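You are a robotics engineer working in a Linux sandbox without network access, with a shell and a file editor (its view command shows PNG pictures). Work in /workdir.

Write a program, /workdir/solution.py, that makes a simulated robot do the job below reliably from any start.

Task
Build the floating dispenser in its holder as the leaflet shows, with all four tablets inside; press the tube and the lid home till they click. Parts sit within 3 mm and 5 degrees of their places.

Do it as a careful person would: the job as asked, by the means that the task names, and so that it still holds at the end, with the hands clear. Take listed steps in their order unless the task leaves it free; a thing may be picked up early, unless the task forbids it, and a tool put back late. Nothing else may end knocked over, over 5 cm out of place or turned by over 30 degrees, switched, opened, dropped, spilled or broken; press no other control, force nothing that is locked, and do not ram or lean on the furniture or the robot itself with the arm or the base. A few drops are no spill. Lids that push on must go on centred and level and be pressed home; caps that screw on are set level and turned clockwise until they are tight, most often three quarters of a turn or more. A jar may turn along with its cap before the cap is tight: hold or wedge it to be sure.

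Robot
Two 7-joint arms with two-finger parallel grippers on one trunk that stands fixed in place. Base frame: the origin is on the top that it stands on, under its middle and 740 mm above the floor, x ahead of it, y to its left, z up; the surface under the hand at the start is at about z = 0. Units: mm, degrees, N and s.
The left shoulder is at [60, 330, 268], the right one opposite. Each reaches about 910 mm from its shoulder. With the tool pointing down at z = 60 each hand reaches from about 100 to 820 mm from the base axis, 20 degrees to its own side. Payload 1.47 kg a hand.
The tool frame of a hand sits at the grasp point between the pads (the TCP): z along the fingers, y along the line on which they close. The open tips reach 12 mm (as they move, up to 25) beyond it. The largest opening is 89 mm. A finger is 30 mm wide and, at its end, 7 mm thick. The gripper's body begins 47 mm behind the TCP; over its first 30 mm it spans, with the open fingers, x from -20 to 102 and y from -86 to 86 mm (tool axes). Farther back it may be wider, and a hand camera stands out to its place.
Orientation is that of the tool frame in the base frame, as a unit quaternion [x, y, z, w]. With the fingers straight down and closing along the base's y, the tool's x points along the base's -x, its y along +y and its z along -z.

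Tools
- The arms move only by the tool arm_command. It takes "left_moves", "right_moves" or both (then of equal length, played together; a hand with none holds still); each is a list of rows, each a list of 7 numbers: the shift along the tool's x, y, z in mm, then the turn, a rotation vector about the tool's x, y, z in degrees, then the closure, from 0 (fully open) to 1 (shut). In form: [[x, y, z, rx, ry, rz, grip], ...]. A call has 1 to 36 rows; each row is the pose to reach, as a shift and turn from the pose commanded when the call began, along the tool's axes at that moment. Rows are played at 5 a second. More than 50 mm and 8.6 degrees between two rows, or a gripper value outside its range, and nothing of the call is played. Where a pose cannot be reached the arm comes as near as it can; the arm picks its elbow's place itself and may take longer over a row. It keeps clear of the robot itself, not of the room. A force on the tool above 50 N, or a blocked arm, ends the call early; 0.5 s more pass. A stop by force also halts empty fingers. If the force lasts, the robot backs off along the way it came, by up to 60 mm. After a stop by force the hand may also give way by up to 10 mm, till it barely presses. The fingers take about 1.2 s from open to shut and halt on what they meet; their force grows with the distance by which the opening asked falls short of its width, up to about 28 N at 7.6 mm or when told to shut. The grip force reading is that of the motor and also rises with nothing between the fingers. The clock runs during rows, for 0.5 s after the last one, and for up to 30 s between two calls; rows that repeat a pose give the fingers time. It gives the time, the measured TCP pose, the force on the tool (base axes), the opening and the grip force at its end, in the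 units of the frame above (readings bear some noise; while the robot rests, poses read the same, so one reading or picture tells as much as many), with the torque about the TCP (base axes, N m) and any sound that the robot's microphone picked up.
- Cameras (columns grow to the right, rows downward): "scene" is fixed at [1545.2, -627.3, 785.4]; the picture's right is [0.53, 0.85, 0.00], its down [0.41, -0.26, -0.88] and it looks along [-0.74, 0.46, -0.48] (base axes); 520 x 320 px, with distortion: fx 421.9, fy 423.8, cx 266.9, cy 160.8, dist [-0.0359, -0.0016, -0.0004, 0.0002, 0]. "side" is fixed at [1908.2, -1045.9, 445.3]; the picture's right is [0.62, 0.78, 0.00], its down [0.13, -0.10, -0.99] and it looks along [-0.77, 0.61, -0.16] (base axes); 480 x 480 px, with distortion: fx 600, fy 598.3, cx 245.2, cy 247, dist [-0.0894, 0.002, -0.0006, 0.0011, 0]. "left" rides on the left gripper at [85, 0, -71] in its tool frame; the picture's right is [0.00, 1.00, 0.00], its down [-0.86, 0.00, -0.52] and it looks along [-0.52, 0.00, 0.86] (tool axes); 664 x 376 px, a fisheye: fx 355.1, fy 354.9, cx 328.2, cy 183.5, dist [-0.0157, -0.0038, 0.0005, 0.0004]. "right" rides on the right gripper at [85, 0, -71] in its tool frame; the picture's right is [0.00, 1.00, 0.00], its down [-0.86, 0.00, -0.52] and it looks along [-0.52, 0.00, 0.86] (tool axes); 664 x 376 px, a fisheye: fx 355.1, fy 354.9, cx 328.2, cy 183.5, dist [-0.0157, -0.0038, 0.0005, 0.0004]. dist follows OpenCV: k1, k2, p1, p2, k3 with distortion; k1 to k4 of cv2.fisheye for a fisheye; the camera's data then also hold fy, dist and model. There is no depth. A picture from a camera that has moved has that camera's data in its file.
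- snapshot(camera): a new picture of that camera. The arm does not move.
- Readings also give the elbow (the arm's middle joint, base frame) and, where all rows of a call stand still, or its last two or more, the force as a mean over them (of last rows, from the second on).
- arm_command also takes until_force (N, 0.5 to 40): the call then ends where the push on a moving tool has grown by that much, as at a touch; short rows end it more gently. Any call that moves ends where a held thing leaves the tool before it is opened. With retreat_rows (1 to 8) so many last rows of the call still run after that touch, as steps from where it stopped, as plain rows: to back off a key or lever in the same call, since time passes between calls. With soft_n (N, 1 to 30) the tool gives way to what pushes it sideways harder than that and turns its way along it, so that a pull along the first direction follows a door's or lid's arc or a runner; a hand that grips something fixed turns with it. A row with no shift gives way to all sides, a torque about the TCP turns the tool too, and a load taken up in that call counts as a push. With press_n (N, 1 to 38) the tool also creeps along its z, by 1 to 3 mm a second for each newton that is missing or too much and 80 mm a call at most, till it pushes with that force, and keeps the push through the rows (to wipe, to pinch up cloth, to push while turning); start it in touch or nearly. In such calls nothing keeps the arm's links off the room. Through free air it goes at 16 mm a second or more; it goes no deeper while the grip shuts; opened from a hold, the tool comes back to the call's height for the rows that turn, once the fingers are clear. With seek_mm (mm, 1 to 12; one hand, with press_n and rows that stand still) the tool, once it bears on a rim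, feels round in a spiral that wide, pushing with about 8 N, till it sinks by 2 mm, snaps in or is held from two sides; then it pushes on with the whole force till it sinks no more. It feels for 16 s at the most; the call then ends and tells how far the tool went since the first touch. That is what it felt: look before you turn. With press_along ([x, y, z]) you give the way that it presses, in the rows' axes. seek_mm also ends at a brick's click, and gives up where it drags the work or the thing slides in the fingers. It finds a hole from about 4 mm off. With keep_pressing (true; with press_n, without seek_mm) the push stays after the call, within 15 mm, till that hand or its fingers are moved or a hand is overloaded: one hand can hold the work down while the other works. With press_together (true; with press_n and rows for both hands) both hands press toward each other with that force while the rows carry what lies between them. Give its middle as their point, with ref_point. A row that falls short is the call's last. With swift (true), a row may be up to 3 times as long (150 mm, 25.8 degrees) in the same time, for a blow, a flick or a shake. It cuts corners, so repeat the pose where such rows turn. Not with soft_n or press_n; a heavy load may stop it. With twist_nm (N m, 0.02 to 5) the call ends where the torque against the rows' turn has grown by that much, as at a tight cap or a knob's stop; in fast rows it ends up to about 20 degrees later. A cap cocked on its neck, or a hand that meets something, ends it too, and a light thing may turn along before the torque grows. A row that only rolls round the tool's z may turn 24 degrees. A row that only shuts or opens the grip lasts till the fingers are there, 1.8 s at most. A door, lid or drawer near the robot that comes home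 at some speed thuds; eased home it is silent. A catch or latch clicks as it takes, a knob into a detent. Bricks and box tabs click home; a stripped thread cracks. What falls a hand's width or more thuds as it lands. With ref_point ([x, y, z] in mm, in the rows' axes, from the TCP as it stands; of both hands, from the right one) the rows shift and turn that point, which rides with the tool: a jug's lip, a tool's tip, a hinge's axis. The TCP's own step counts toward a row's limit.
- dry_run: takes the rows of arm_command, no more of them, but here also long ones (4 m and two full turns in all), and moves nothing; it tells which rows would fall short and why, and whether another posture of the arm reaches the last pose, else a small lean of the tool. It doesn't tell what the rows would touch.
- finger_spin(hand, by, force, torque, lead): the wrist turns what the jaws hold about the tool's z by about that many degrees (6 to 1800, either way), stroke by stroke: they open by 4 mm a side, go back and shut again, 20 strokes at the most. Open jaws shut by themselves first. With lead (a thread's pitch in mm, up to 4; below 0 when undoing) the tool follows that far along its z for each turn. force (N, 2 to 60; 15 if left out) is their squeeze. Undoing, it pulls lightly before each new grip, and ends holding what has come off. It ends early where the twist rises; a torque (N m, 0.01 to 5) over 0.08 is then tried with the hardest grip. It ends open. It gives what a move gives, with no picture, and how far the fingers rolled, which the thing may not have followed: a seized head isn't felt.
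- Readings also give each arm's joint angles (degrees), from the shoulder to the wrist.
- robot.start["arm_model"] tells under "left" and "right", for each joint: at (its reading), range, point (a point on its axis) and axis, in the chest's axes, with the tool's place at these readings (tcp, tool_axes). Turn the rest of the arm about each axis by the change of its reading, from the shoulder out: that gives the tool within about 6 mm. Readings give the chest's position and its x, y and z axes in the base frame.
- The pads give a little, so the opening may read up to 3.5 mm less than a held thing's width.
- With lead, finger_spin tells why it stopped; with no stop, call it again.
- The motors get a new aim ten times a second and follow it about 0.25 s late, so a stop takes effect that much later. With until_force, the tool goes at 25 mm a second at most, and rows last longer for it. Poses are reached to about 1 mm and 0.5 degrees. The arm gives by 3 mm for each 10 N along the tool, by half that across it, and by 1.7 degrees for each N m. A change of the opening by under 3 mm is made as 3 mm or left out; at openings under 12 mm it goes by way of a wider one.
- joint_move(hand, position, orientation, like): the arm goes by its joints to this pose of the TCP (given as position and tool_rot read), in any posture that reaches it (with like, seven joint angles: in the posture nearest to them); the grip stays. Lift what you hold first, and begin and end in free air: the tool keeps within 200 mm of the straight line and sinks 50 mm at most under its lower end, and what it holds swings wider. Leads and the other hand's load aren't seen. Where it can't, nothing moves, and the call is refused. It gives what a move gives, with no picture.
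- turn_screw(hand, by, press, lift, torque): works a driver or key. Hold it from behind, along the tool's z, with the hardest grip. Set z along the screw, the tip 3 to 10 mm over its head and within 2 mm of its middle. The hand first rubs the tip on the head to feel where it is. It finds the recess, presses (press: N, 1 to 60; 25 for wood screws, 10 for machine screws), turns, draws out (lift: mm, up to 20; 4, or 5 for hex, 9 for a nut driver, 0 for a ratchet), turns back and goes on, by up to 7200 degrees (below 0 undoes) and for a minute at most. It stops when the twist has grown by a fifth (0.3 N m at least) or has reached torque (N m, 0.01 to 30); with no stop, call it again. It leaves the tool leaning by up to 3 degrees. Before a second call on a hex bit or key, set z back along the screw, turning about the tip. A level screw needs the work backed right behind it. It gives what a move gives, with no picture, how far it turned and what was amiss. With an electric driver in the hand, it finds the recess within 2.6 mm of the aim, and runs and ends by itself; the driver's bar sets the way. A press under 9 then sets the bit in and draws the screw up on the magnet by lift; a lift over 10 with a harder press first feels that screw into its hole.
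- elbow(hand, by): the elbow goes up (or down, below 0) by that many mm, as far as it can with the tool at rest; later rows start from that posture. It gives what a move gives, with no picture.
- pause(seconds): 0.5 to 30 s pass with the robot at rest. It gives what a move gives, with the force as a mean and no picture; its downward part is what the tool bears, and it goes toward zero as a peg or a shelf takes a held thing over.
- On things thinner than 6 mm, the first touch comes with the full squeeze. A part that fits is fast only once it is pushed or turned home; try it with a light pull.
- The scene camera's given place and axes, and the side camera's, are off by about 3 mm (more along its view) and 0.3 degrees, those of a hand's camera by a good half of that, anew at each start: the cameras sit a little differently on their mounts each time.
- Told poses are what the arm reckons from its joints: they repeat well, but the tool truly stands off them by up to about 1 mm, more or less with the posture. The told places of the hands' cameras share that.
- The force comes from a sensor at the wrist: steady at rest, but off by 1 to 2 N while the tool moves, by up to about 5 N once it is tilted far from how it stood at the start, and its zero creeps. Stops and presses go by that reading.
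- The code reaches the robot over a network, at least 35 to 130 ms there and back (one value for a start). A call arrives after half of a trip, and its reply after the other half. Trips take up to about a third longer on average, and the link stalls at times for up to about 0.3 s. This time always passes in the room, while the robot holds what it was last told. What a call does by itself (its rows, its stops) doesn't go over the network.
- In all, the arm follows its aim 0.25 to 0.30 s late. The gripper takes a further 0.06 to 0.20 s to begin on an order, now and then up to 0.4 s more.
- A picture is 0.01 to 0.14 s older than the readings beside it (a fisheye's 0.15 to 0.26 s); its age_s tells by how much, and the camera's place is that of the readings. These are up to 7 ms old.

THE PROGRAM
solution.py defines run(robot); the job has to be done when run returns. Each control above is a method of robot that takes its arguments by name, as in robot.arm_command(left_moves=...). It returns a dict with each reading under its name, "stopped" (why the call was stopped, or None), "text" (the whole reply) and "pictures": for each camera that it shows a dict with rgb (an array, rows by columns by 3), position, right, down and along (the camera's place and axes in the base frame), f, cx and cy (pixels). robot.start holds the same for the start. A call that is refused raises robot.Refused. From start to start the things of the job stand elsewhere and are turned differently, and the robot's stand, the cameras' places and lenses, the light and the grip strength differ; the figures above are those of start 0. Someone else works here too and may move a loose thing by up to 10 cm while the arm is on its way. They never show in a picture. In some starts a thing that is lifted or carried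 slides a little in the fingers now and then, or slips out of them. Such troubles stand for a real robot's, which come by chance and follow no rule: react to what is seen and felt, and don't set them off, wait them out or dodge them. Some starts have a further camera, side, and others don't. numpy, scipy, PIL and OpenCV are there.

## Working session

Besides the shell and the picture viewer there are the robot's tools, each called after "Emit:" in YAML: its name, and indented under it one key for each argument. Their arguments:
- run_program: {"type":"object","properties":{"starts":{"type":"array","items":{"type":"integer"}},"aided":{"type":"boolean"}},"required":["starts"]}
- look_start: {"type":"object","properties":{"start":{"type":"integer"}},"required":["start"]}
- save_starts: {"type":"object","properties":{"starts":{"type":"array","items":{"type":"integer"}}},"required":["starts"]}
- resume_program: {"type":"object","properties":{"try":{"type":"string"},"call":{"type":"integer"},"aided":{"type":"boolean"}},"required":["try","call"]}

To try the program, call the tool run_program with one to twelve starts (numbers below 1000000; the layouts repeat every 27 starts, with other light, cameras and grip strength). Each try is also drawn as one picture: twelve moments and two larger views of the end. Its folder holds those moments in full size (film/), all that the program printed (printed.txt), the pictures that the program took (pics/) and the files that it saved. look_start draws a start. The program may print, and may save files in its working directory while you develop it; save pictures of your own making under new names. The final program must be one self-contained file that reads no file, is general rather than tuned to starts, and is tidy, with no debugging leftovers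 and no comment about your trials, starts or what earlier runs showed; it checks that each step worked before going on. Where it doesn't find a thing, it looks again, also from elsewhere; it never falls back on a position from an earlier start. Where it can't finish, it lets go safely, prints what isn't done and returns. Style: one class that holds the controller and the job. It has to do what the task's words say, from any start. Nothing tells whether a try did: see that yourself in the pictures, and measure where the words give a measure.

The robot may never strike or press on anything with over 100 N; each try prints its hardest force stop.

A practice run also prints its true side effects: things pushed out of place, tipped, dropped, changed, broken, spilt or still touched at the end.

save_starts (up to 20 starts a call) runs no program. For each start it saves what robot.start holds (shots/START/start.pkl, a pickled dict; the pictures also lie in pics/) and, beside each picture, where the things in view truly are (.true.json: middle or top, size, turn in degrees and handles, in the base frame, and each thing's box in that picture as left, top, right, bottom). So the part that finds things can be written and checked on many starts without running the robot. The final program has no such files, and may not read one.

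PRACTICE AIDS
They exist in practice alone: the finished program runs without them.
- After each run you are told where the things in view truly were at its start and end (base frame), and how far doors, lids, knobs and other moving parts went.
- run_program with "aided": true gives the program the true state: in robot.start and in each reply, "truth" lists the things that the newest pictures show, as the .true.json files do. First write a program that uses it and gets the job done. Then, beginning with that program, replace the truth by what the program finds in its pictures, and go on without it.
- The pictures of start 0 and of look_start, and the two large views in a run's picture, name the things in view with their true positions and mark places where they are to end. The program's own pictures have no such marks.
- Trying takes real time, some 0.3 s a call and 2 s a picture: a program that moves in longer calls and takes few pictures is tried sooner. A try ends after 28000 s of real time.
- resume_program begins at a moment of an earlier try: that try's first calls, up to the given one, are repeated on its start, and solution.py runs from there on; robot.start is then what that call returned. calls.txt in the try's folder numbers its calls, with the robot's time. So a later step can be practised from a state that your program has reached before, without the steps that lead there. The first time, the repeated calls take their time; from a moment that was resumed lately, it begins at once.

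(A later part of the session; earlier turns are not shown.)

View /workdir/dev/a.png

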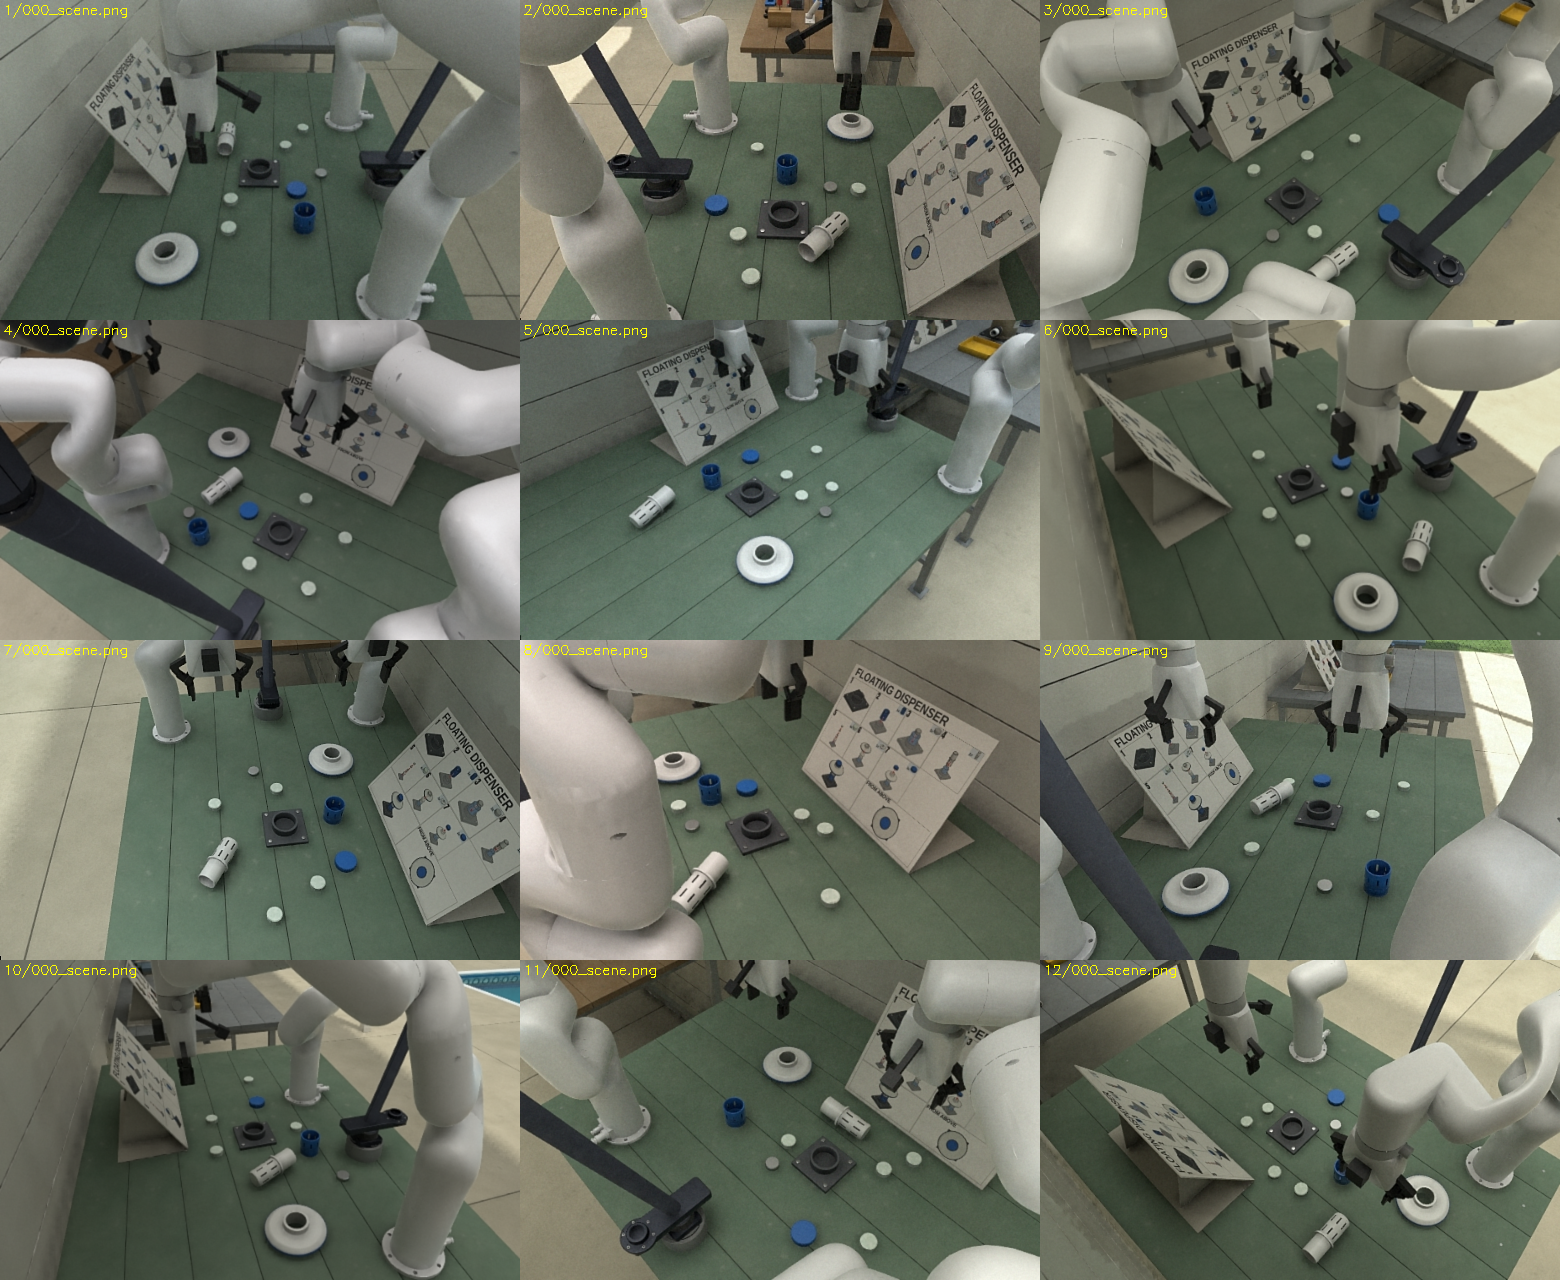

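View /workdir/dev/b.png

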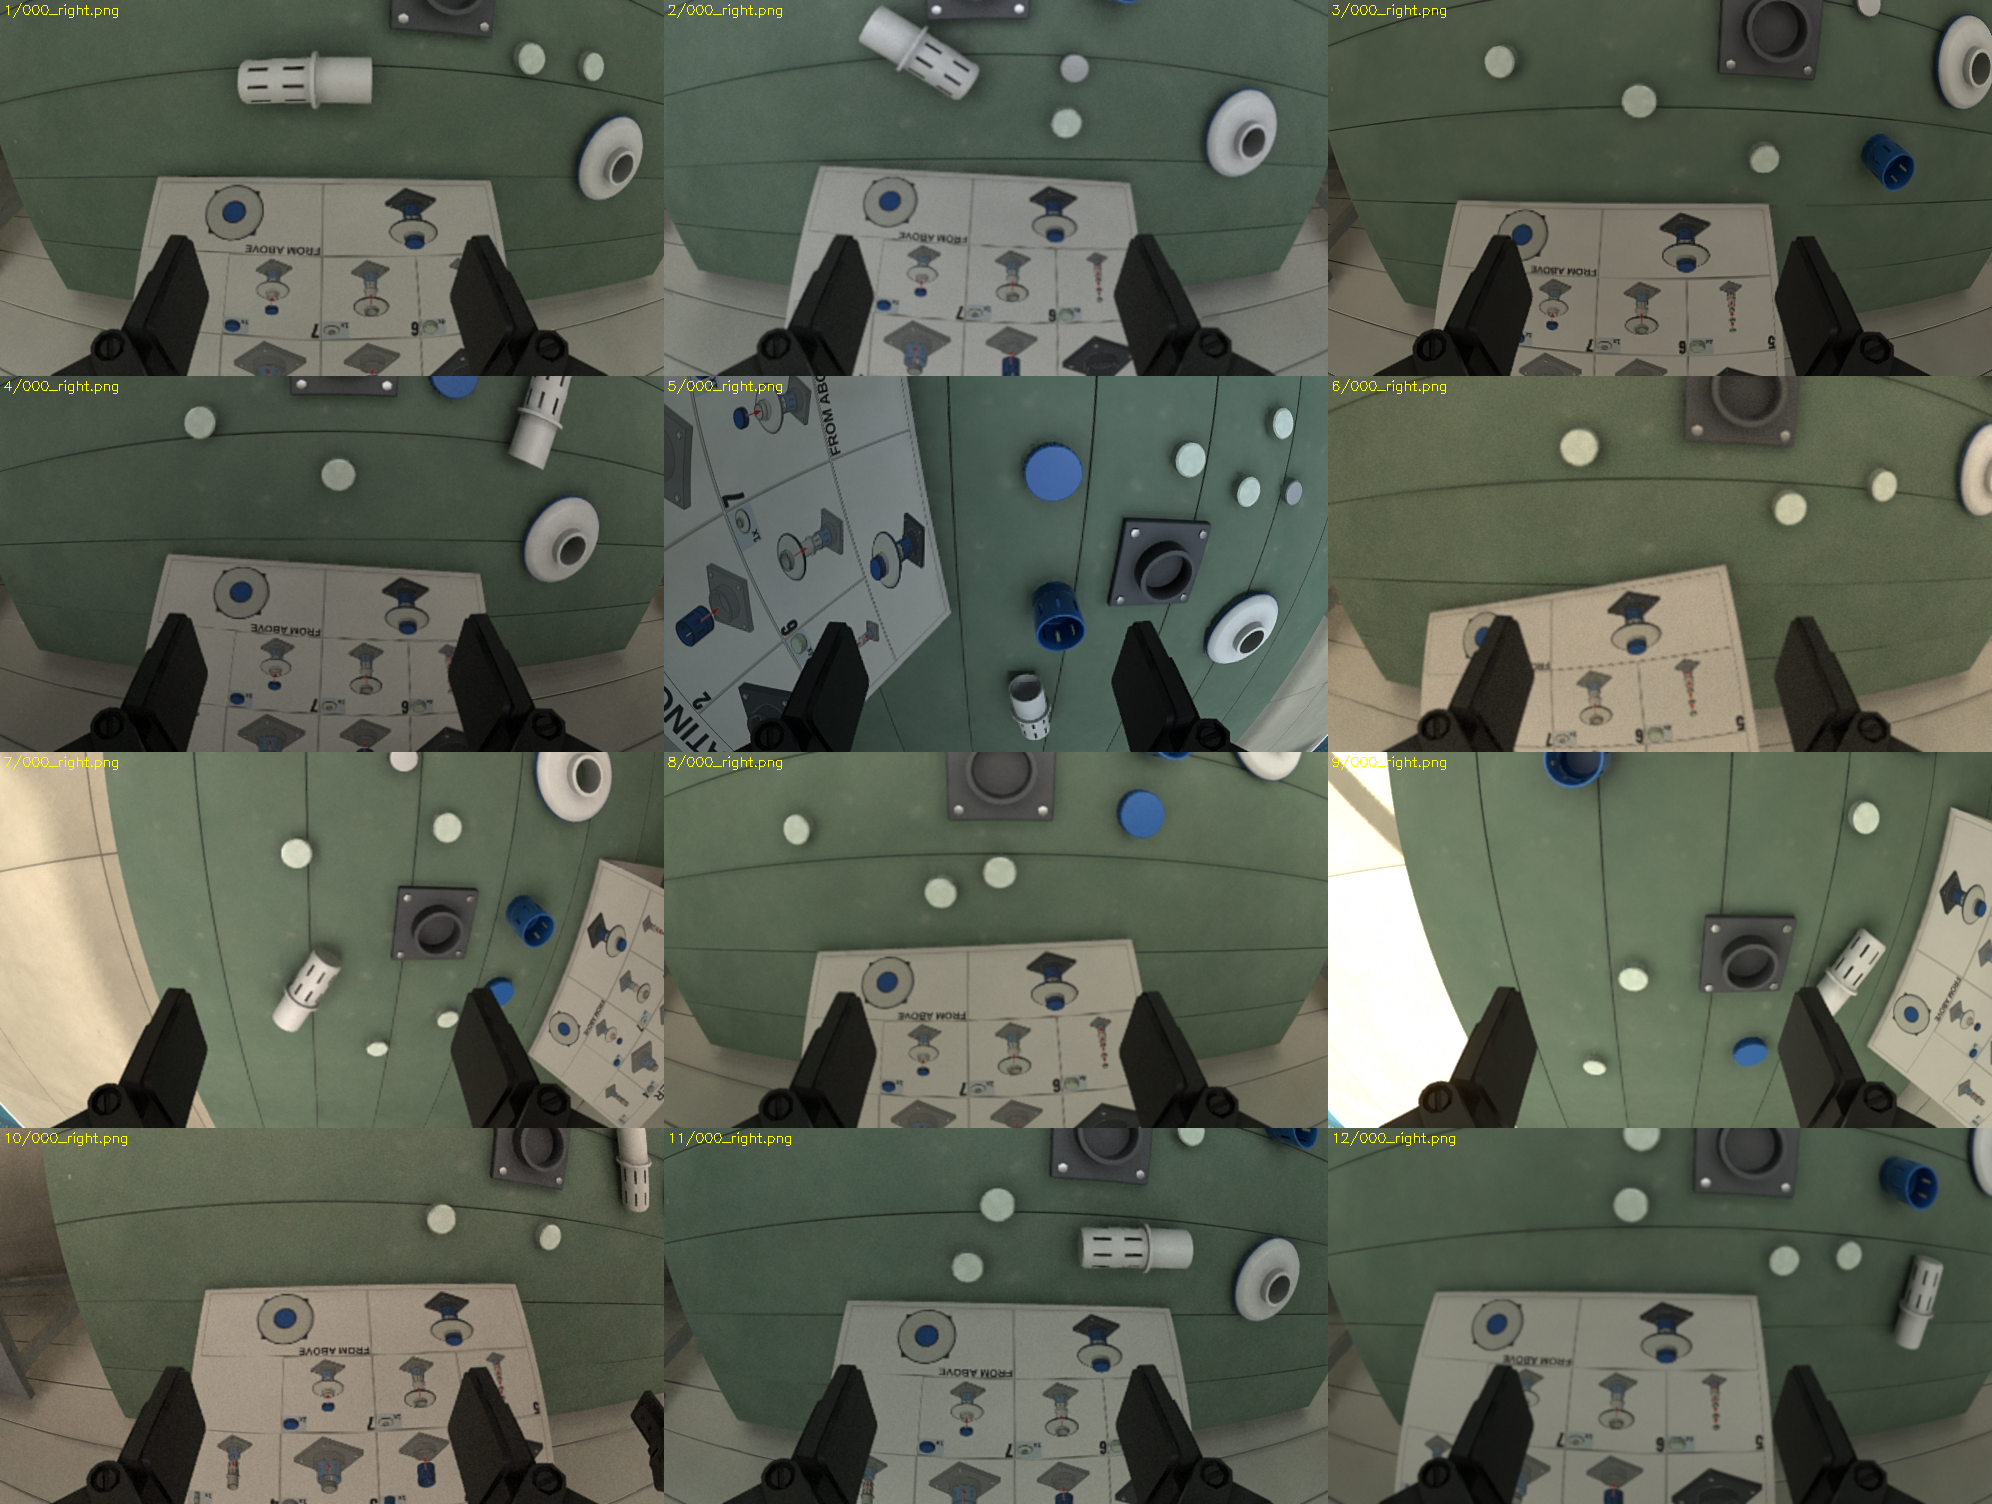

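```bash
cd /workdir; cat > dev/base.py <<'E'
import numpy as np, time, pickle, os
from scipy.spatial.transform import Rotation as Rot

DOWN = np.array([[-1.,0,0],[0,1,0],[0,0,-1]])
def rz(a): return Rot.from_euler('z',a,degrees=True).as_matrix()
def ry(a): return Rot.from_euler('y',a,degrees=True).as_matrix()
def rx(a): return Rot.from_euler('x',a,degrees=True).as_matrix()
CAM=np.array([85.,0,-71])

class Dev:
    def __init__(s, robot):
        s.r=robot; s.last=robot.start; s.grip={'left':0.,'right':0.}
        s.cmd={}
        for h in ('left','right'):
            s.sync(h)
            s.grip[h]=0. if s.last[h+'_gripper_width']>85 else 1.
    def pose(s,h):
        return np.array(s.last[h+'_position'],float), Rot.from_quat(s.last[h+'_tool_rot']).as_matrix()
    def sync(s,h): s.cmd[h]=s.pose(h)
    def show(s,h,tag=''):
        l=s.last
        print(tag,'t',l['clock'],'pos',l[h+'_position'],'q',l[h+'_tool_rot'],'F',l[h+'_wrist_force'],'T',l[h+'_torque'],'w',l[h+'_gripper_width'],'gf',l[h+'_grasp_force'],'J',l[h+'_joint angles'],'stopped',l['stopped'], {k:v for k,v in l.items() if 'sound' in k})
    def move(s,h,p=None,R=None,g=None,step=40,astep=7.5,hold=0,**kw):
        p0,R0=s.cmd[h]
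        p=p0 if p is None else np.array(p,float); R=R0 if R is None else R
        if g is not None: s.grip[h]=g
        d=R0.T@(p-p0); w=Rot.from_matrix(R0.T@R).as_rotvec(degrees=True)
        n=max(1,int(np.ceil(max(np.linalg.norm(d)/step,np.linalg.norm(w)/astep))))
        assert n+hold<=36,n
        rows=[[*map(float,d*k/n),*map(float,w*k/n),s.grip[h]] for k in range(1,n+1)]
        rows+=[rows[-1]]*hold
        s.last=s.r.arm_command(**{h+'_moves':rows},**kw)
        s.cmd[h]=(p,R)
        if s.last['stopped'] or kw: s.sync(h)
        return s.last
    def snap(s,c):
        return s.r.snapshot(camera=c)
E
cat dev/base.py > solution.py; cat >> solution.py <<'E'
def run(robot):
    d=Dev(robot); print(os.getcwd()); print([a for a in dir(robot) if not a.startswith('_')])
    h='right'
    n=np.array([-np.cos(np.radians(27)),0,np.sin(np.radians(27))])
    R=ry(-32)@DOWN
    def cam_at(c): return np.array(c)-R@CAM
    mid=np.array([625,-173,133.])
    up=np.array([np.sin(np.radians(27)),0,np.cos(np.radians(27))])
    r=d.move(h,cam_at(mid+n*330+up*20),R); print(r['text']); print(list(r), list(r['pictures']))
    r=d.snap(h); print(r['text'],list(r))
    for u in (75,-10):
        for y in (-140,-45,45,140):
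            r=d.move(h,cam_at(mid+n*185+up*u+[0,y,0]),R,hold=1); d.show(h)
            d.snap(h)
E
```

```text
(no output)
```

Emit:
run_program:
  starts: [1]

```text
start 1: the program ran to its end; ended at 16 s after 18 calls; force stops 0; side effects: none; picture: runs/003_start1/film.png
truly, at the start (base frame, mm): flow sleeve middle [218.0, 137.0, 29.0], turned 70.0 degrees; ballast weight middle [161.0, -51.0, 7.0], turned -75.0 degrees; biofilm tablet middle [395.0, 154.0, 8.0], turned 99.0 degrees; biofilm tablet middle [257.0, -175.0, 8.0], turned 176.0 degrees; biofilm tablet middle [200.0, -272.0, 8.0], turned -127.0 degrees; biofilm tablet middle [400.0, 57.0, 8.0], turned -58.0 degrees; float middle [521.0, 242.0, 19.0], turned 170.0 degrees; tablet tube middle [435.0, -187.0, 27.0], turned -89.0 degrees; dispenser lid middle [230.0, 19.0, 9.0], turned -20.0 degrees; leaflet middle [654.0, -173.0, 133.0], turned -91.0 degrees
truly, at the end (base frame, mm): flow sleeve middle [218.0, 137.0, 29.0], turned 70.0 degrees; ballast weight middle [161.0, -51.0, 7.0], turned -75.0 degrees; biofilm tablet middle [395.0, 154.0, 8.0], turned 99.0 degrees; biofilm tablet middle [257.0, -175.0, 8.0], turned 176.0 degrees; biofilm tablet middle [200.0, -272.0, 8.0], turned -127.0 degrees; biofilm tablet middle [400.0, 57.0, 8.0], turned -58.0 degrees; float middle [521.0, 242.0, 19.0], turned 170.0 degrees; tablet tube middle [435.0, -187.0, 27.0], turned -89.0 degrees; dispenser lid middle [230.0, 19.0, 9.0], turned -20.0 degrees; leaflet middle [654.0, -173.0, 133.0], turned -91.0 degrees
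72.6, -154.4]
left_elbow: [34.0, 367.8, 562.0]
right_position: [449.3, -173.1, 285.9]
right_tool_rot: [0.002, 0.961, 0.001, 0.277]
right_wrist_force: [-0.8, 0.4, -0.4]
right_torque: [-0.06, -0.13, -0.04]
right_gripper_width: 88.9
right_grasp_force: 0.0
right_joint angles: [68.7, -38.1, -34.8, 144.1, -52.3, 51.4, -116.7]
right_elbow: [34.0, -478.0, 524.9]
right joints allow a turn about the tool's z of: [360.0, -70.0]
chest position: [0.2, 0.1, 267.9]
chest axes: [[1.0, 0.0, 0.0], [0.0, 1.0, 0.0], [0.0, 0.0, 1.0]]
['stopped', 'text', 'clock', 'left_position', 'left_tool_rot', 'left_wrist_force', 'left_torque', 'left_gripper_width', 'left_grasp_force', 'left_joint angles', 'left_elbow', 'right_position', 'right_tool_rot', 'right_wrist_force', 'right_torque', 'right_gripper_width', 'right_grasp_force', 'right_joint angles', 'right_elbow', "right joints allow a turn about the tool's z of", 'chest position', 'chest axes', 'pictures'] []
taken ['stopped', 'text', 'taken', 'pictures']
 t 3.9 pos [603.8, -313.7, 269.0] q [0.001, 0.961, 0.0, 0.277] F [-1.0, 0.2, -0.7] T [-0.03, -0.17, -0.03] w 88.9 gf 0.0 J [82.4, -26.1, -75.2, 126.6, -48.9, 35.1, -143.7] stopped None {}
 t 5.4 pos [603.8, -218.1, 269.2] q [0.001, 0.961, 0.0, 0.277] F [-0.5, 0.3, -0.2] T [-0.05, -0.07, -0.04] w 88.9 gf 0.0 J [93.4, -16.1, -76.8, 124.4, -43.1, 33.8, -136.1] stopped None {}
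 t 6.9 pos [604.2, -127.9, 269.0] q [0.001, 0.961, 0.0, 0.277] F [-1.3, 0.1, -0.7] T [-0.02, -0.22, -0.02] w 88.9 gf 0.1 J [127.5, -9.1, -102.0, 118.2, -38.2, 35.2, -130.0] stopped None {}
 t 8.5 pos [603.8, -33.5, 268.5] q [0.001, 0.961, 0.0, 0.277] F [-0.8, -0.1, -0.8] T [0.0, -0.18, -0.01] w 88.9 gf 0.0 J [155.9, -21.5, -115.1, 105.7, -53.3, 48.3, -114.0] stopped None {}
 t 11.1 pos [564.2, -313.6, 193.0] q [0.001, 0.961, 0.001, 0.277] F [-1.1, 0.1, -0.7] T [-0.03, -0.18, -0.03] w 88.9 gf 0.0 J [76.9, -20.9, -77.4, 139.2, -56.9, 20.8, -135.7] stopped None {}
 t 12.6 pos [565.3, -218.2, 192.8] q [0.001, 0.961, 0.0, 0.277] F [-0.9, 0.5, -0.5] T [-0.06, -0.14, -0.05] w 88.9 gf 0.1 J [88.9, -11.2, -77.0, 136.7, -51.0, 20.4, -126.3] stopped None {}
 t 14.1 pos [565.1, -128.4, 192.4] q [0.001, 0.961, 0.0, 0.277] F [-1.3, -0.1, -0.1] T [-0.01, -0.17, -0.01] w 88.9 gf 0.1 J [96.9, 6.9, -74.4, 132.9, -21.7, 16.8, -136.3] stopped None {}
 t 15.6 pos [565.2, -33.3, 192.1] q [0.001, 0.961, 0.0, 0.277] F [-1.3, 0.0, -0.8] T [-0.01, -0.22, -0.02] w 88.9 gf 0.1 J [89.1, 17.8, -57.6, 122.3, -9.3, 21.6, -135.7] stopped None {}
```

```bash
cd /workdir; ls runs/003_start1 runs/003_start1/*/; head -12 runs/003_start1/printed.txt; cat runs/003_start1/calls.txt | head -5
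```

```text
runs/003_start1:
calls.txt
film
film.png
pics
printed.txt
solution.py

runs/003_start1/film/:
00_0s.png
01_0s.png
02_5s.png
03_5s.png
04_5s.png
05_5s.png
06_11s.png
07_11s.png
08_11s.png
09_11s.png
10_16s.png
11_16s.png

runs/003_start1/pics/:
000_left.json
000_left.png
000_right.json
000_right.png
000_scene.json
000_scene.png
000_side.json
000_side.png
002_right.json
002_right.png
004_right.json
004_right.png
007_right.json
007_right.png
009_right.json
009_right.png
011_right.json
011_right.png
014_right.json
014_right.png
016_right.json
016_right.png
018_right.json
018_right.png
020_right.json
020_right.png
/workdir/runs/003_start1
['Refused', 'start']
clock: 1.6
left_position: [421.4, 191.0, 286.2]
left_tool_rot: [-0.001, 1.0, 0.0, 0.0]
left_wrist_force: [0.2, 0.0, 0.1]
left_torque: [-0.01, 0.03, 0.0]
left_gripper_width: 88.9
left_grasp_force: 0.0
left_joint angles: [38.6, -18.3, -15.4, 125.2, -5.0, 72.6, -154.4]
left_elbow: [34.0, 367.8, 562.0]
right_position: [449.3, -173.1, 285.9]
1 1.6 s arm_command
2 1.7 s snapshot
3 3.9 s arm_command
4 4.0 s snapshot
5 5.4 s arm_command
```

```bash
cd /workdir; python3 - <<'E'
import cv2,numpy as np
fs=['011','009','007','004','020','018','016','014']
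ims=[cv2.rotate(cv2.imread(f'runs/003_start1/pics/{f}_right.png'),cv2.ROTATE_180) for f in fs]
ims=[cv2.resize(i[60:376,132:532],None,fx=1.25,fy=1.25,interpolation=cv2.INTER_CUBIC) for i in ims]
S=np.vstack([np.hstack(ims[:4]),np.hstack(ims[4:])])
cv2.imwrite('dev/a.png',cv2.convertScaleAbs(S,alpha=1.4))
i=cv2.rotate(cv2.imread(f'runs/003_start1/pics/002_right.png'),cv2.ROTATE_180)
cv2.imwrite('dev/b.png',cv2.convertScaleAbs(cv2.resize(i,None,fx=2,fy=2,interpolation=cv2.INTER_CUBIC),alpha=1.3))
E
```

```text
(no output)
```

View /workdir/dev/a.png

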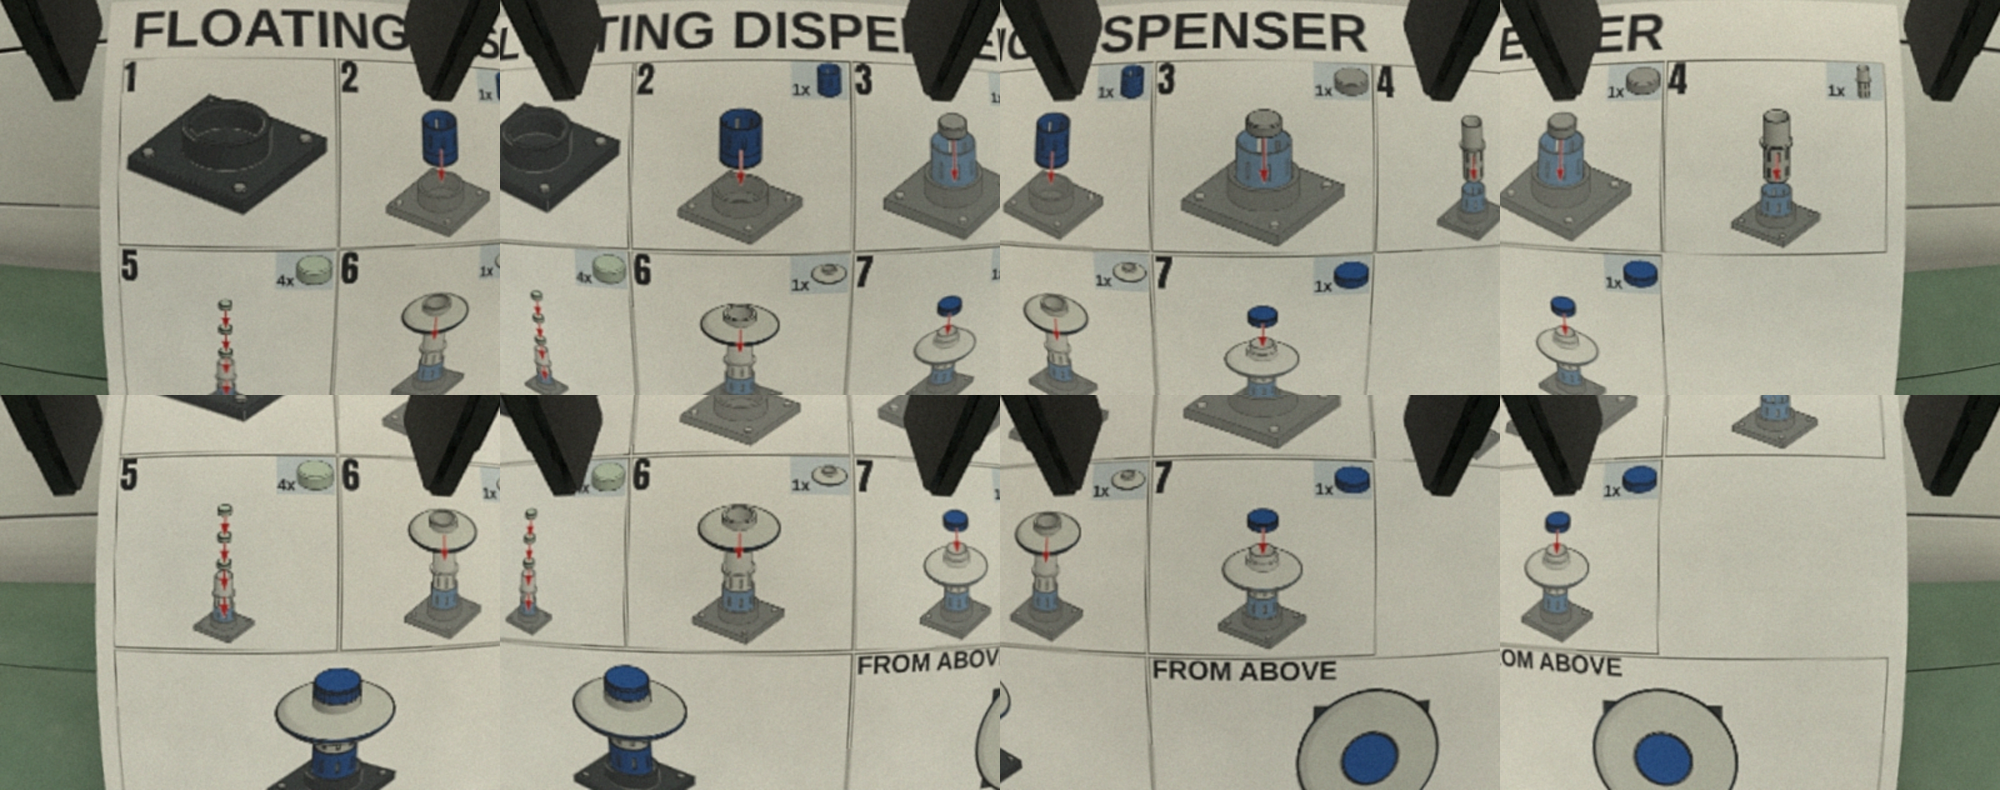

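View /workdir/dev/b.png

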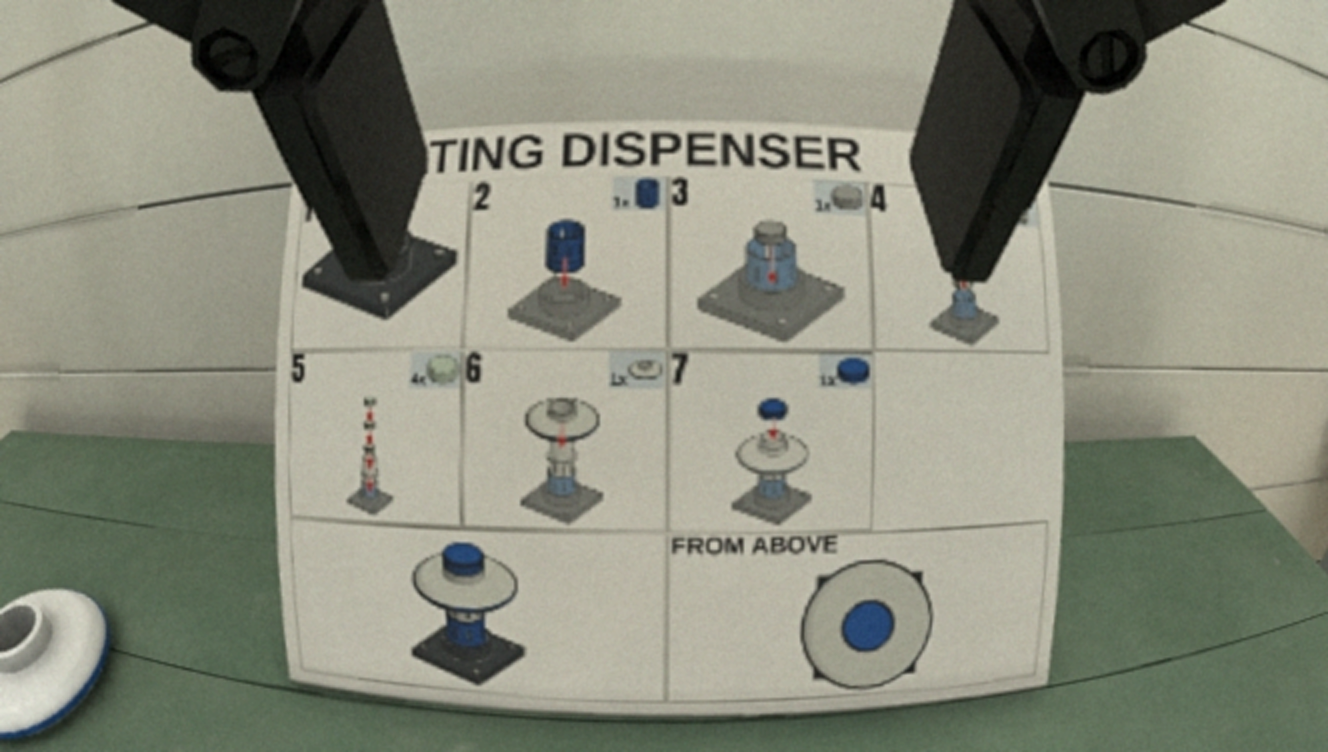

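```bash
cd /workdir; cat > dev/cam.py <<'E'
import numpy as np, json, cv2
class Cam:
    def __init__(s,p):
        s.pos=np.array(p['position'],float)
        R=np.array([p['right'],p['down'],p['along']],float)
        u,_,v=np.linalg.svd(R); s.R=u@v
        s.f=np.array([p['f'],p.get('fy',p['f'])]); s.c=np.array([p['cx'],p['cy']]); s.k=np.array(p.get('dist',[0]*5),float); s.model=p.get('model')
        s.rgb=p.get('rgb')
    def proj(s,P):
        q=(np.asarray(P,float)-s.pos)@s.R.T
        if s.model=='fisheye':
            r=np.hypot(q[...,0],q[...,1])+1e-9; t=np.arctan2(r,q[...,2]); t2=t*t; k=s.k
            td=t*(1+t2*(k[0]+t2*(k[1]+t2*(k[2]+t2*k[3]))))
            return q[...,:2]*(td/r)[...,None]*s.f+s.c
        x=q[...,0]/q[...,2]; y=q[...,1]/q[...,2]; r2=x*x+y*y; k=s.k
        g=1+r2*(k[0]+r2*(k[1]+r2*k[4]))
        return np.stack([x*g+2*k[2]*x*y+k[3]*(r2+2*x*x),y*g+k[2]*(r2+2*y*y)+2*k[3]*x*y],-1)*s.f+s.c
    def ray(s,uv):
        m=(np.asarray(uv,float)-s.c)/s.f; k=s.k
        if s.model=='fisheye':
            td=np.hypot(m[...,0],m[...,1])+1e-9; t=td.copy()
            for _ in range(8):
                t2=t*t; t=td/(1+t2*(k[0]+t2*(k[1]+t2*(k[2]+t2*k[3]))))
            q=np.concatenate([m*(np.sin(t)/td)[...,None],np.cos(t)[...,None]],-1)
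        else:
            n=m.copy()
            for _ in range(8):
                r2=(n*n).sum(-1); n=m/(1+r2*(k[0]+r2*k[1]))[...,None]
            q=np.concatenate([n,np.ones_like(n[...,:1])],-1); q/=np.linalg.norm(q,axis=-1,keepdims=True)
        return q@s.R
    def onz(s,uv,z):
        d=s.ray(uv); return s.pos+d*((z-s.pos[2])/d[...,2])[...,None]
def load(png):
    p=json.load(open(png[:-4]+'.json')); p['rgb']=cv2.imread(png)[...,::-1].copy(); return Cam(p)
def look(c,P,half,size=400,up=(0,0,1)):
    """virtual pinhole view toward P; half = half width in mm at P"""
    P=np.array(P,float); z=P-c.pos; D=np.linalg.norm(z); z/=D
    x=np.cross(z,up); x/=np.linalg.norm(x); y=np.cross(z,x)
    g=np.linspace(-half,half,size); X,Y=np.meshgrid(g,g)
    uv=c.proj(P+X[...,None]*x+Y[...,None]*y).astype(np.float32)
    return cv2.remap(c.rgb,uv[...,0],uv[...,1],cv2.INTER_CUBIC)
E
python3 - <<'E'
import sys; sys.path.insert(0,'dev')
from cam import *
c=load('shots/1/pics/000_scene.png'); print(c.onz([259,166],28))
E
```

```text
[330.2482681  -60.11140666  28.        ]
```

```bash
cd /workdir; cat dev/base.py > solution.py; cat >> solution.py <<'E'
def run(robot):
    d=Dev(robot)
    def view(h,P,yaw,tilt,dist,off=0):
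        R=rz(yaw)@ry(-tilt)@DOWN
        a=np.radians(31.1-off)
        al=R@np.array([-np.sin(a),0,np.cos(a)])
        p=np.array(P)-al*dist-R@CAM
        d.move(h,p,R,hold=2); d.show(h,str(P))
        d.snap(h)
    H=[330,-60,15]
    d.move('left',[350,400,300])
    h='right'
    view(h,H,0,0,190,8)
    view(h,H,0,0,230,25)
    view(h,H,60,0,190,8)
    view(h,H,90,0,230,25)
    view(h,[435,-187,27],0,0,200,15)
    view(h,[435,-187,27],0,0,220,28)
    view(h,[435,-187,27],80,0,220,5)
    view(h,[435,-187,27],80,0,220,25)
    d.move(h,[350,-350,250],DOWN)
    h='left'
    view(h,[521,242,19],0,0,230,15)
    view(h,[521,242,19],0,35,220,10)
    view(h,[395,154,8],0,0,160,10)
    view(h,[395,154,8],0,30,170,10)
    view(h,[218,137,40],-60,0,190,25)
    view(h,[218,137,40],-60,0,190,10)
    view(h,[218,137,30],-70,30,190,10)
    view(h,[230,19,10],-70,30,190,10)
    view(h,[230,19,10],-70,0,170,10)
    view(h,[161,-51,10],-90,0,170,10)
E
```

```text
(no output)
```

Emit:
run_program:
  starts: [1]

```text
start 1: the program ran to its end; ended at 43 s after 38 calls; force stops 0; side effects: none; picture: runs/004_start1/film.png
truly, at the start (base frame, mm): flow sleeve middle [218.0, 137.0, 29.0], turned 70.0 degrees; ballast weight middle [161.0, -51.0, 7.0], turned -75.0 degrees; biofilm tablet middle [395.0, 154.0, 8.0], turned 99.0 degrees; biofilm tablet middle [257.0, -175.0, 8.0], turned 176.0 degrees; biofilm tablet middle [200.0, -272.0, 8.0], turned -127.0 degrees; biofilm tablet middle [400.0, 57.0, 8.0], turned -58.0 degrees; float middle [521.0, 242.0, 19.0], turned 170.0 degrees; tablet tube middle [435.0, -187.0, 27.0], turned -89.0 degrees; dispenser lid middle [230.0, 19.0, 9.0], turned -20.0 degrees; leaflet middle [654.0, -173.0, 133.0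], turned -91.0 degrees
truly, at the end (base frame, mm): flow sleeve middle [218.0, 137.0, 29.0], turned 70.0 degrees; ballast weight middle [161.0, -51.0, 7.0], turned -75.0 degrees; biofilm tablet middle [395.0, 154.0, 8.0], turned 99.0 degrees; biofilm tablet middle [257.0, -175.0, 8.0], turned 176.0 degrees; biofilm tablet middle [200.0, -272.0, 8.0], turned -127.0 degrees; biofilm tablet middle [400.0, 57.0, 8.0], turned -58.0 degrees; float middle [521.0, 242.0, 19.0], turned 170.0 degrees; tablet tube middle [435.0, -187.0, 27.0], turned -89.0 degrees; dispenser lid middle [230.0, 19.0, 9.0], turned -20.0 degrees; leaflet middle [654.0, -173.0, 133.0], turned -91.0 degrees
0.4, -0.2, -0.4] T [0.03, -0.05, -0.01] w 88.9 gf 0.0 J [120.7, -53.8, -83.9, 117.4, -54.7, 78.7, -123.7] stopped None {}
[435, -187, 27] t 18.3 pos [440.2, -197.4, 156.2] q [-0.584, 0.812, 0.001, 0.002] F [-0.1, -0.4, 0.1] T [0.05, -0.01, 0.0] w 88.9 gf 0.2 J [135.1, -116.0, -53.9, 129.6, -90.2, 133.1, -175.5] stopped None {}
[435, -187, 27] t 19.8 pos [463.7, -127.7, 177.5] q [-0.584, 0.812, -0.001, 0.0] F [-0.7, -0.5, -0.1] T [0.08, -0.11, -0.01] w 88.9 gf 0.0 J [140.4, -96.8, -62.4, 118.4, -82.7, 117.4, -172.5] stopped None {}
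[521, 242, 19] t 25.4 pos [542.2, 241.5, 169.1] q [0.0, 1.0, 0.0, -0.001] F [-0.1, 0.0, 0.6] T [0.0, -0.03, 0.0] w 88.9 gf 0.0 J [48.2, 9.6, -39.4, 117.9, 7.4, 55.0, -175.0] stopped None {}
[521, 242, 19] t 27.6 pos [448.6, 241.7, 132.3] q [0.003, 0.954, -0.001, 0.3] F [0.2, 0.2, 0.3] T [-0.04, 0.05, -0.01] w 88.9 gf 0.1 J [16.8, -14.3, -13.6, 158.4, -84.2, 4.7, -94.9] stopped None {}
[395, 154, 8] t 29.7 pos [422.3, 153.4, 86.5] q [0.001, 1.0, 0.0, -0.001] F [0.2, 0.2, 0.5] T [-0.03, 0.02, 0.0] w 88.9 gf 0.0 J [49.8, 1.4, -23.8, 141.6, 1.1, 37.2, -154.9] stopped None {}
[395, 154, 8] t 31.6 pos [371.9, 154.0, 96.1] q [0.002, 0.966, 0.001, 0.257] F [0.4, 0.0, 0.7] T [0.0, 0.11, 0.0] w 88.9 gf 0.1 J [31.7, -15.2, -4.5, 163.5, -72.4, 15.0, -84.7] stopped None {}
[218, 137, 40] t 34.6 pos [250.0, 80.4, 157.9] q [0.502, 0.865, 0.0, -0.001] F [0.3, 0.0, 0.5] T [0.0, 0.06, 0.0] w 88.9 gf 0.0 J [82.2, -29.1, -29.0, 153.2, -16.9, 54.0, -173.8] stopped None {}
[218, 137, 40] t 36.1 pos [225.9, 122.8, 146.2] q [0.501, 0.865, 0.0, 0.0] F [-0.1, -0.1, 0.9] T [0.01, -0.01, 0.0] w 88.9 gf 0.2 J [83.6, -42.2, -33.0, 161.9, -25.5, 58.1, -168.2] stopped None {}
[218, 137, 30] t 37.6 pos [211.8, 155.2, 135.6] q [0.541, 0.823, -0.099, 0.14] F [0.3, -0.2, 0.7] T [0.05, 0.05, -0.01] w 88.9 gf 0.2 J [75.9, -88.9, -52.2, 181.2, -55.1, 68.7, -169.3] stopped None {}
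[230, 19, 10] t 39.5 pos [228.8, 43.3, 95.5] q [0.541, 0.824, -0.097, 0.139] F [0.2, 0.1, 0.5] T [0.0, 0.03, -0.01] w 88.9 gf 0.0 J [117.6, -53.8, -73.6, 164.2, -78.5, 43.7, -137.5] stopped None {}
[230, 19, 10] t 41.5 pos [251.7, -10.5, 71.3] q [0.546, 0.833, 0.045, -0.079] F [0.1, 0.3, 0.5] T [-0.07, 0.01, 0.01] w 88.9 gf 0.0 J [162.6, -45.0, -97.1, 131.1, -49.0, 66.4, -148.9] stopped None {}
[161, -51, 10] t 42.8 pos [200.1, -65.2, 67.0] q [0.647, 0.757, 0.035, -0.086] F [0.0, -0.2, 0.6] T [0.01, -0.01, 0.0] w 88.9 gf 0.0 J [175.5, -68.4, -92.0, 123.1, -64.1, 83.3, -146.4] stopped None {}
```

```bash
cd /workdir; cut -c1-220 runs/004_start1/printed.txt | head -8; python3 - <<'E'
import sys,glob; sys.path.insert(0,'dev')
from cam import *
fs=sorted(f for f in glob.glob('runs/004_start1/pics/*.png') if '/000' not in f)
print(fs)
H=[330,-60,15]
T=[(H,80)]*4+[([435,-187,27],80)]*4+[([521,242,19],80)]*2+[([395,154,8],35)]*2+[([218,137,30],50)]*3+[([230,19,10],40)]*2+[([161,-51,8],30)]
ims=[look(load(f),P,h,330) for f,(P,h) in zip(fs,T)]
S=np.vstack([np.hstack(ims[i:i+6]) for i in (0,6,12)])
cv2.imwrite('dev/a.png',cv2.convertScaleAbs(S[...,::-1],alpha=1.3))
E
```

```text
[330, -60, 15] t 4.2 pos [340.8, -60.5, 118.5] q [0.0, 1.0, 0.0, 0.001] F [0.1, -0.4, -0.1] T [0.05, 0.01, 0.0] w 88.9 gf 0.0 J [94.1, -8.6, -50.2, 142.8, -9.9, 43.1, -128.6] stopped None {}
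[330, -60, 15] t 5.7 pos [390.7, -60.0, 172.5] q [0.0, 1.0, 0.0, 0.001] F [-0.1, 0.3, -0.1] T [-0.04, -0.02, -0.01] w 88.9 gf 0.0 J [96.2, -7.7, -55.8, 131.3, -8.0, 53.2, -134.5] stopped None {}
[330, -60, 15] t 8.4 pos [335.5, -51.2, 118.9] q [-0.5, 0.866, 0.0, 0.0] F [-0.1, 0.0, 0.0] T [0.0, -0.01, 0.0] w 88.9 gf 0.1 J [121.1, -19.0, -75.3, 141.2, -25.6, 46.8, -175.1] stopped None {}
[330, -60, 15] t 10.3 pos [330.1, 1.1, 172.8] q [-0.706, 0.708, -0.001, -0.001] F [-0.1, -0.2, 0.0] T [0.03, -0.02, 0.0] w 88.9 gf 0.1 J [147.1, -61.1, -76.5, 125.9, -58.9, 83.5, -175.2] stopped None {}
[435, -187, 27] t 13.9 pos [464.7, -187.3, 148.4] q [-0.002, 1.0, 0.001, -0.001] F [-0.2, 0.1, -0.2] T [-0.02, -0.02, 0.0] w 88.9 gf 0.0 J [114.8, -55.2, -81.4, 128.0, -57.0, 75.2, -119.1] stopped None {}
[435, -187, 27] t 15.4 pos [508.3, -187.6, 175.7] q [-0.002, 1.0, 0.001, -0.001] F [-0.4, -0.2, -0.4] T [0.03, -0.05, -0.01] w 88.9 gf 0.0 J [120.7, -53.8, -83.9, 117.4, -54.7, 78.7, -123.7] stopped None {}
[435, -187, 27] t 18.3 pos [440.2, -197.4, 156.2] q [-0.584, 0.812, 0.001, 0.002] F [-0.1, -0.4, 0.1] T [0.05, -0.01, 0.0] w 88.9 gf 0.2 J [135.1, -116.0, -53.9, 129.6, -90.2, 133.1, -175.5] stopped None {}
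[435, -187, 27] t 19.8 pos [463.7, -127.7, 177.5] q [-0.584, 0.812, -0.001, 0.0] F [-0.7, -0.5, -0.1] T [0.08, -0.11, -0.01] w 88.9 gf 0.0 J [140.4, -96.8, -62.4, 118.4, -82.7, 117.4, -172.5] stopped None {}
['runs/004_start1/pics/003_right.png', 'runs/004_start1/pics/006_right.png', 'runs/004_start1/pics/008_right.png', 'runs/004_start1/pics/010_right.png', 'runs/004_start1/pics/013_right.png', 'runs/004_start1/pics/015_right.png', 'runs/004_start1/pics/017_right.png', 'runs/004_start1/pics/020_right.png', 'runs/004_start1/pics/024_left.png', 'runs/004_start1/pics/026_left.png', 'runs/004_start1/pics/028_left.png', 'runs/004_start1/pics/031_left.png', 'runs/004_start1/pics/033_left.png', 'runs/004_start1/pics/035_left.png', 'runs/004_start1/pics/038_left.png', 'runs/004_start1/pics/040_left.png', 'runs/004_start1/pics/042_left.png', 'runs/004_start1/pics/045_left.png']
```

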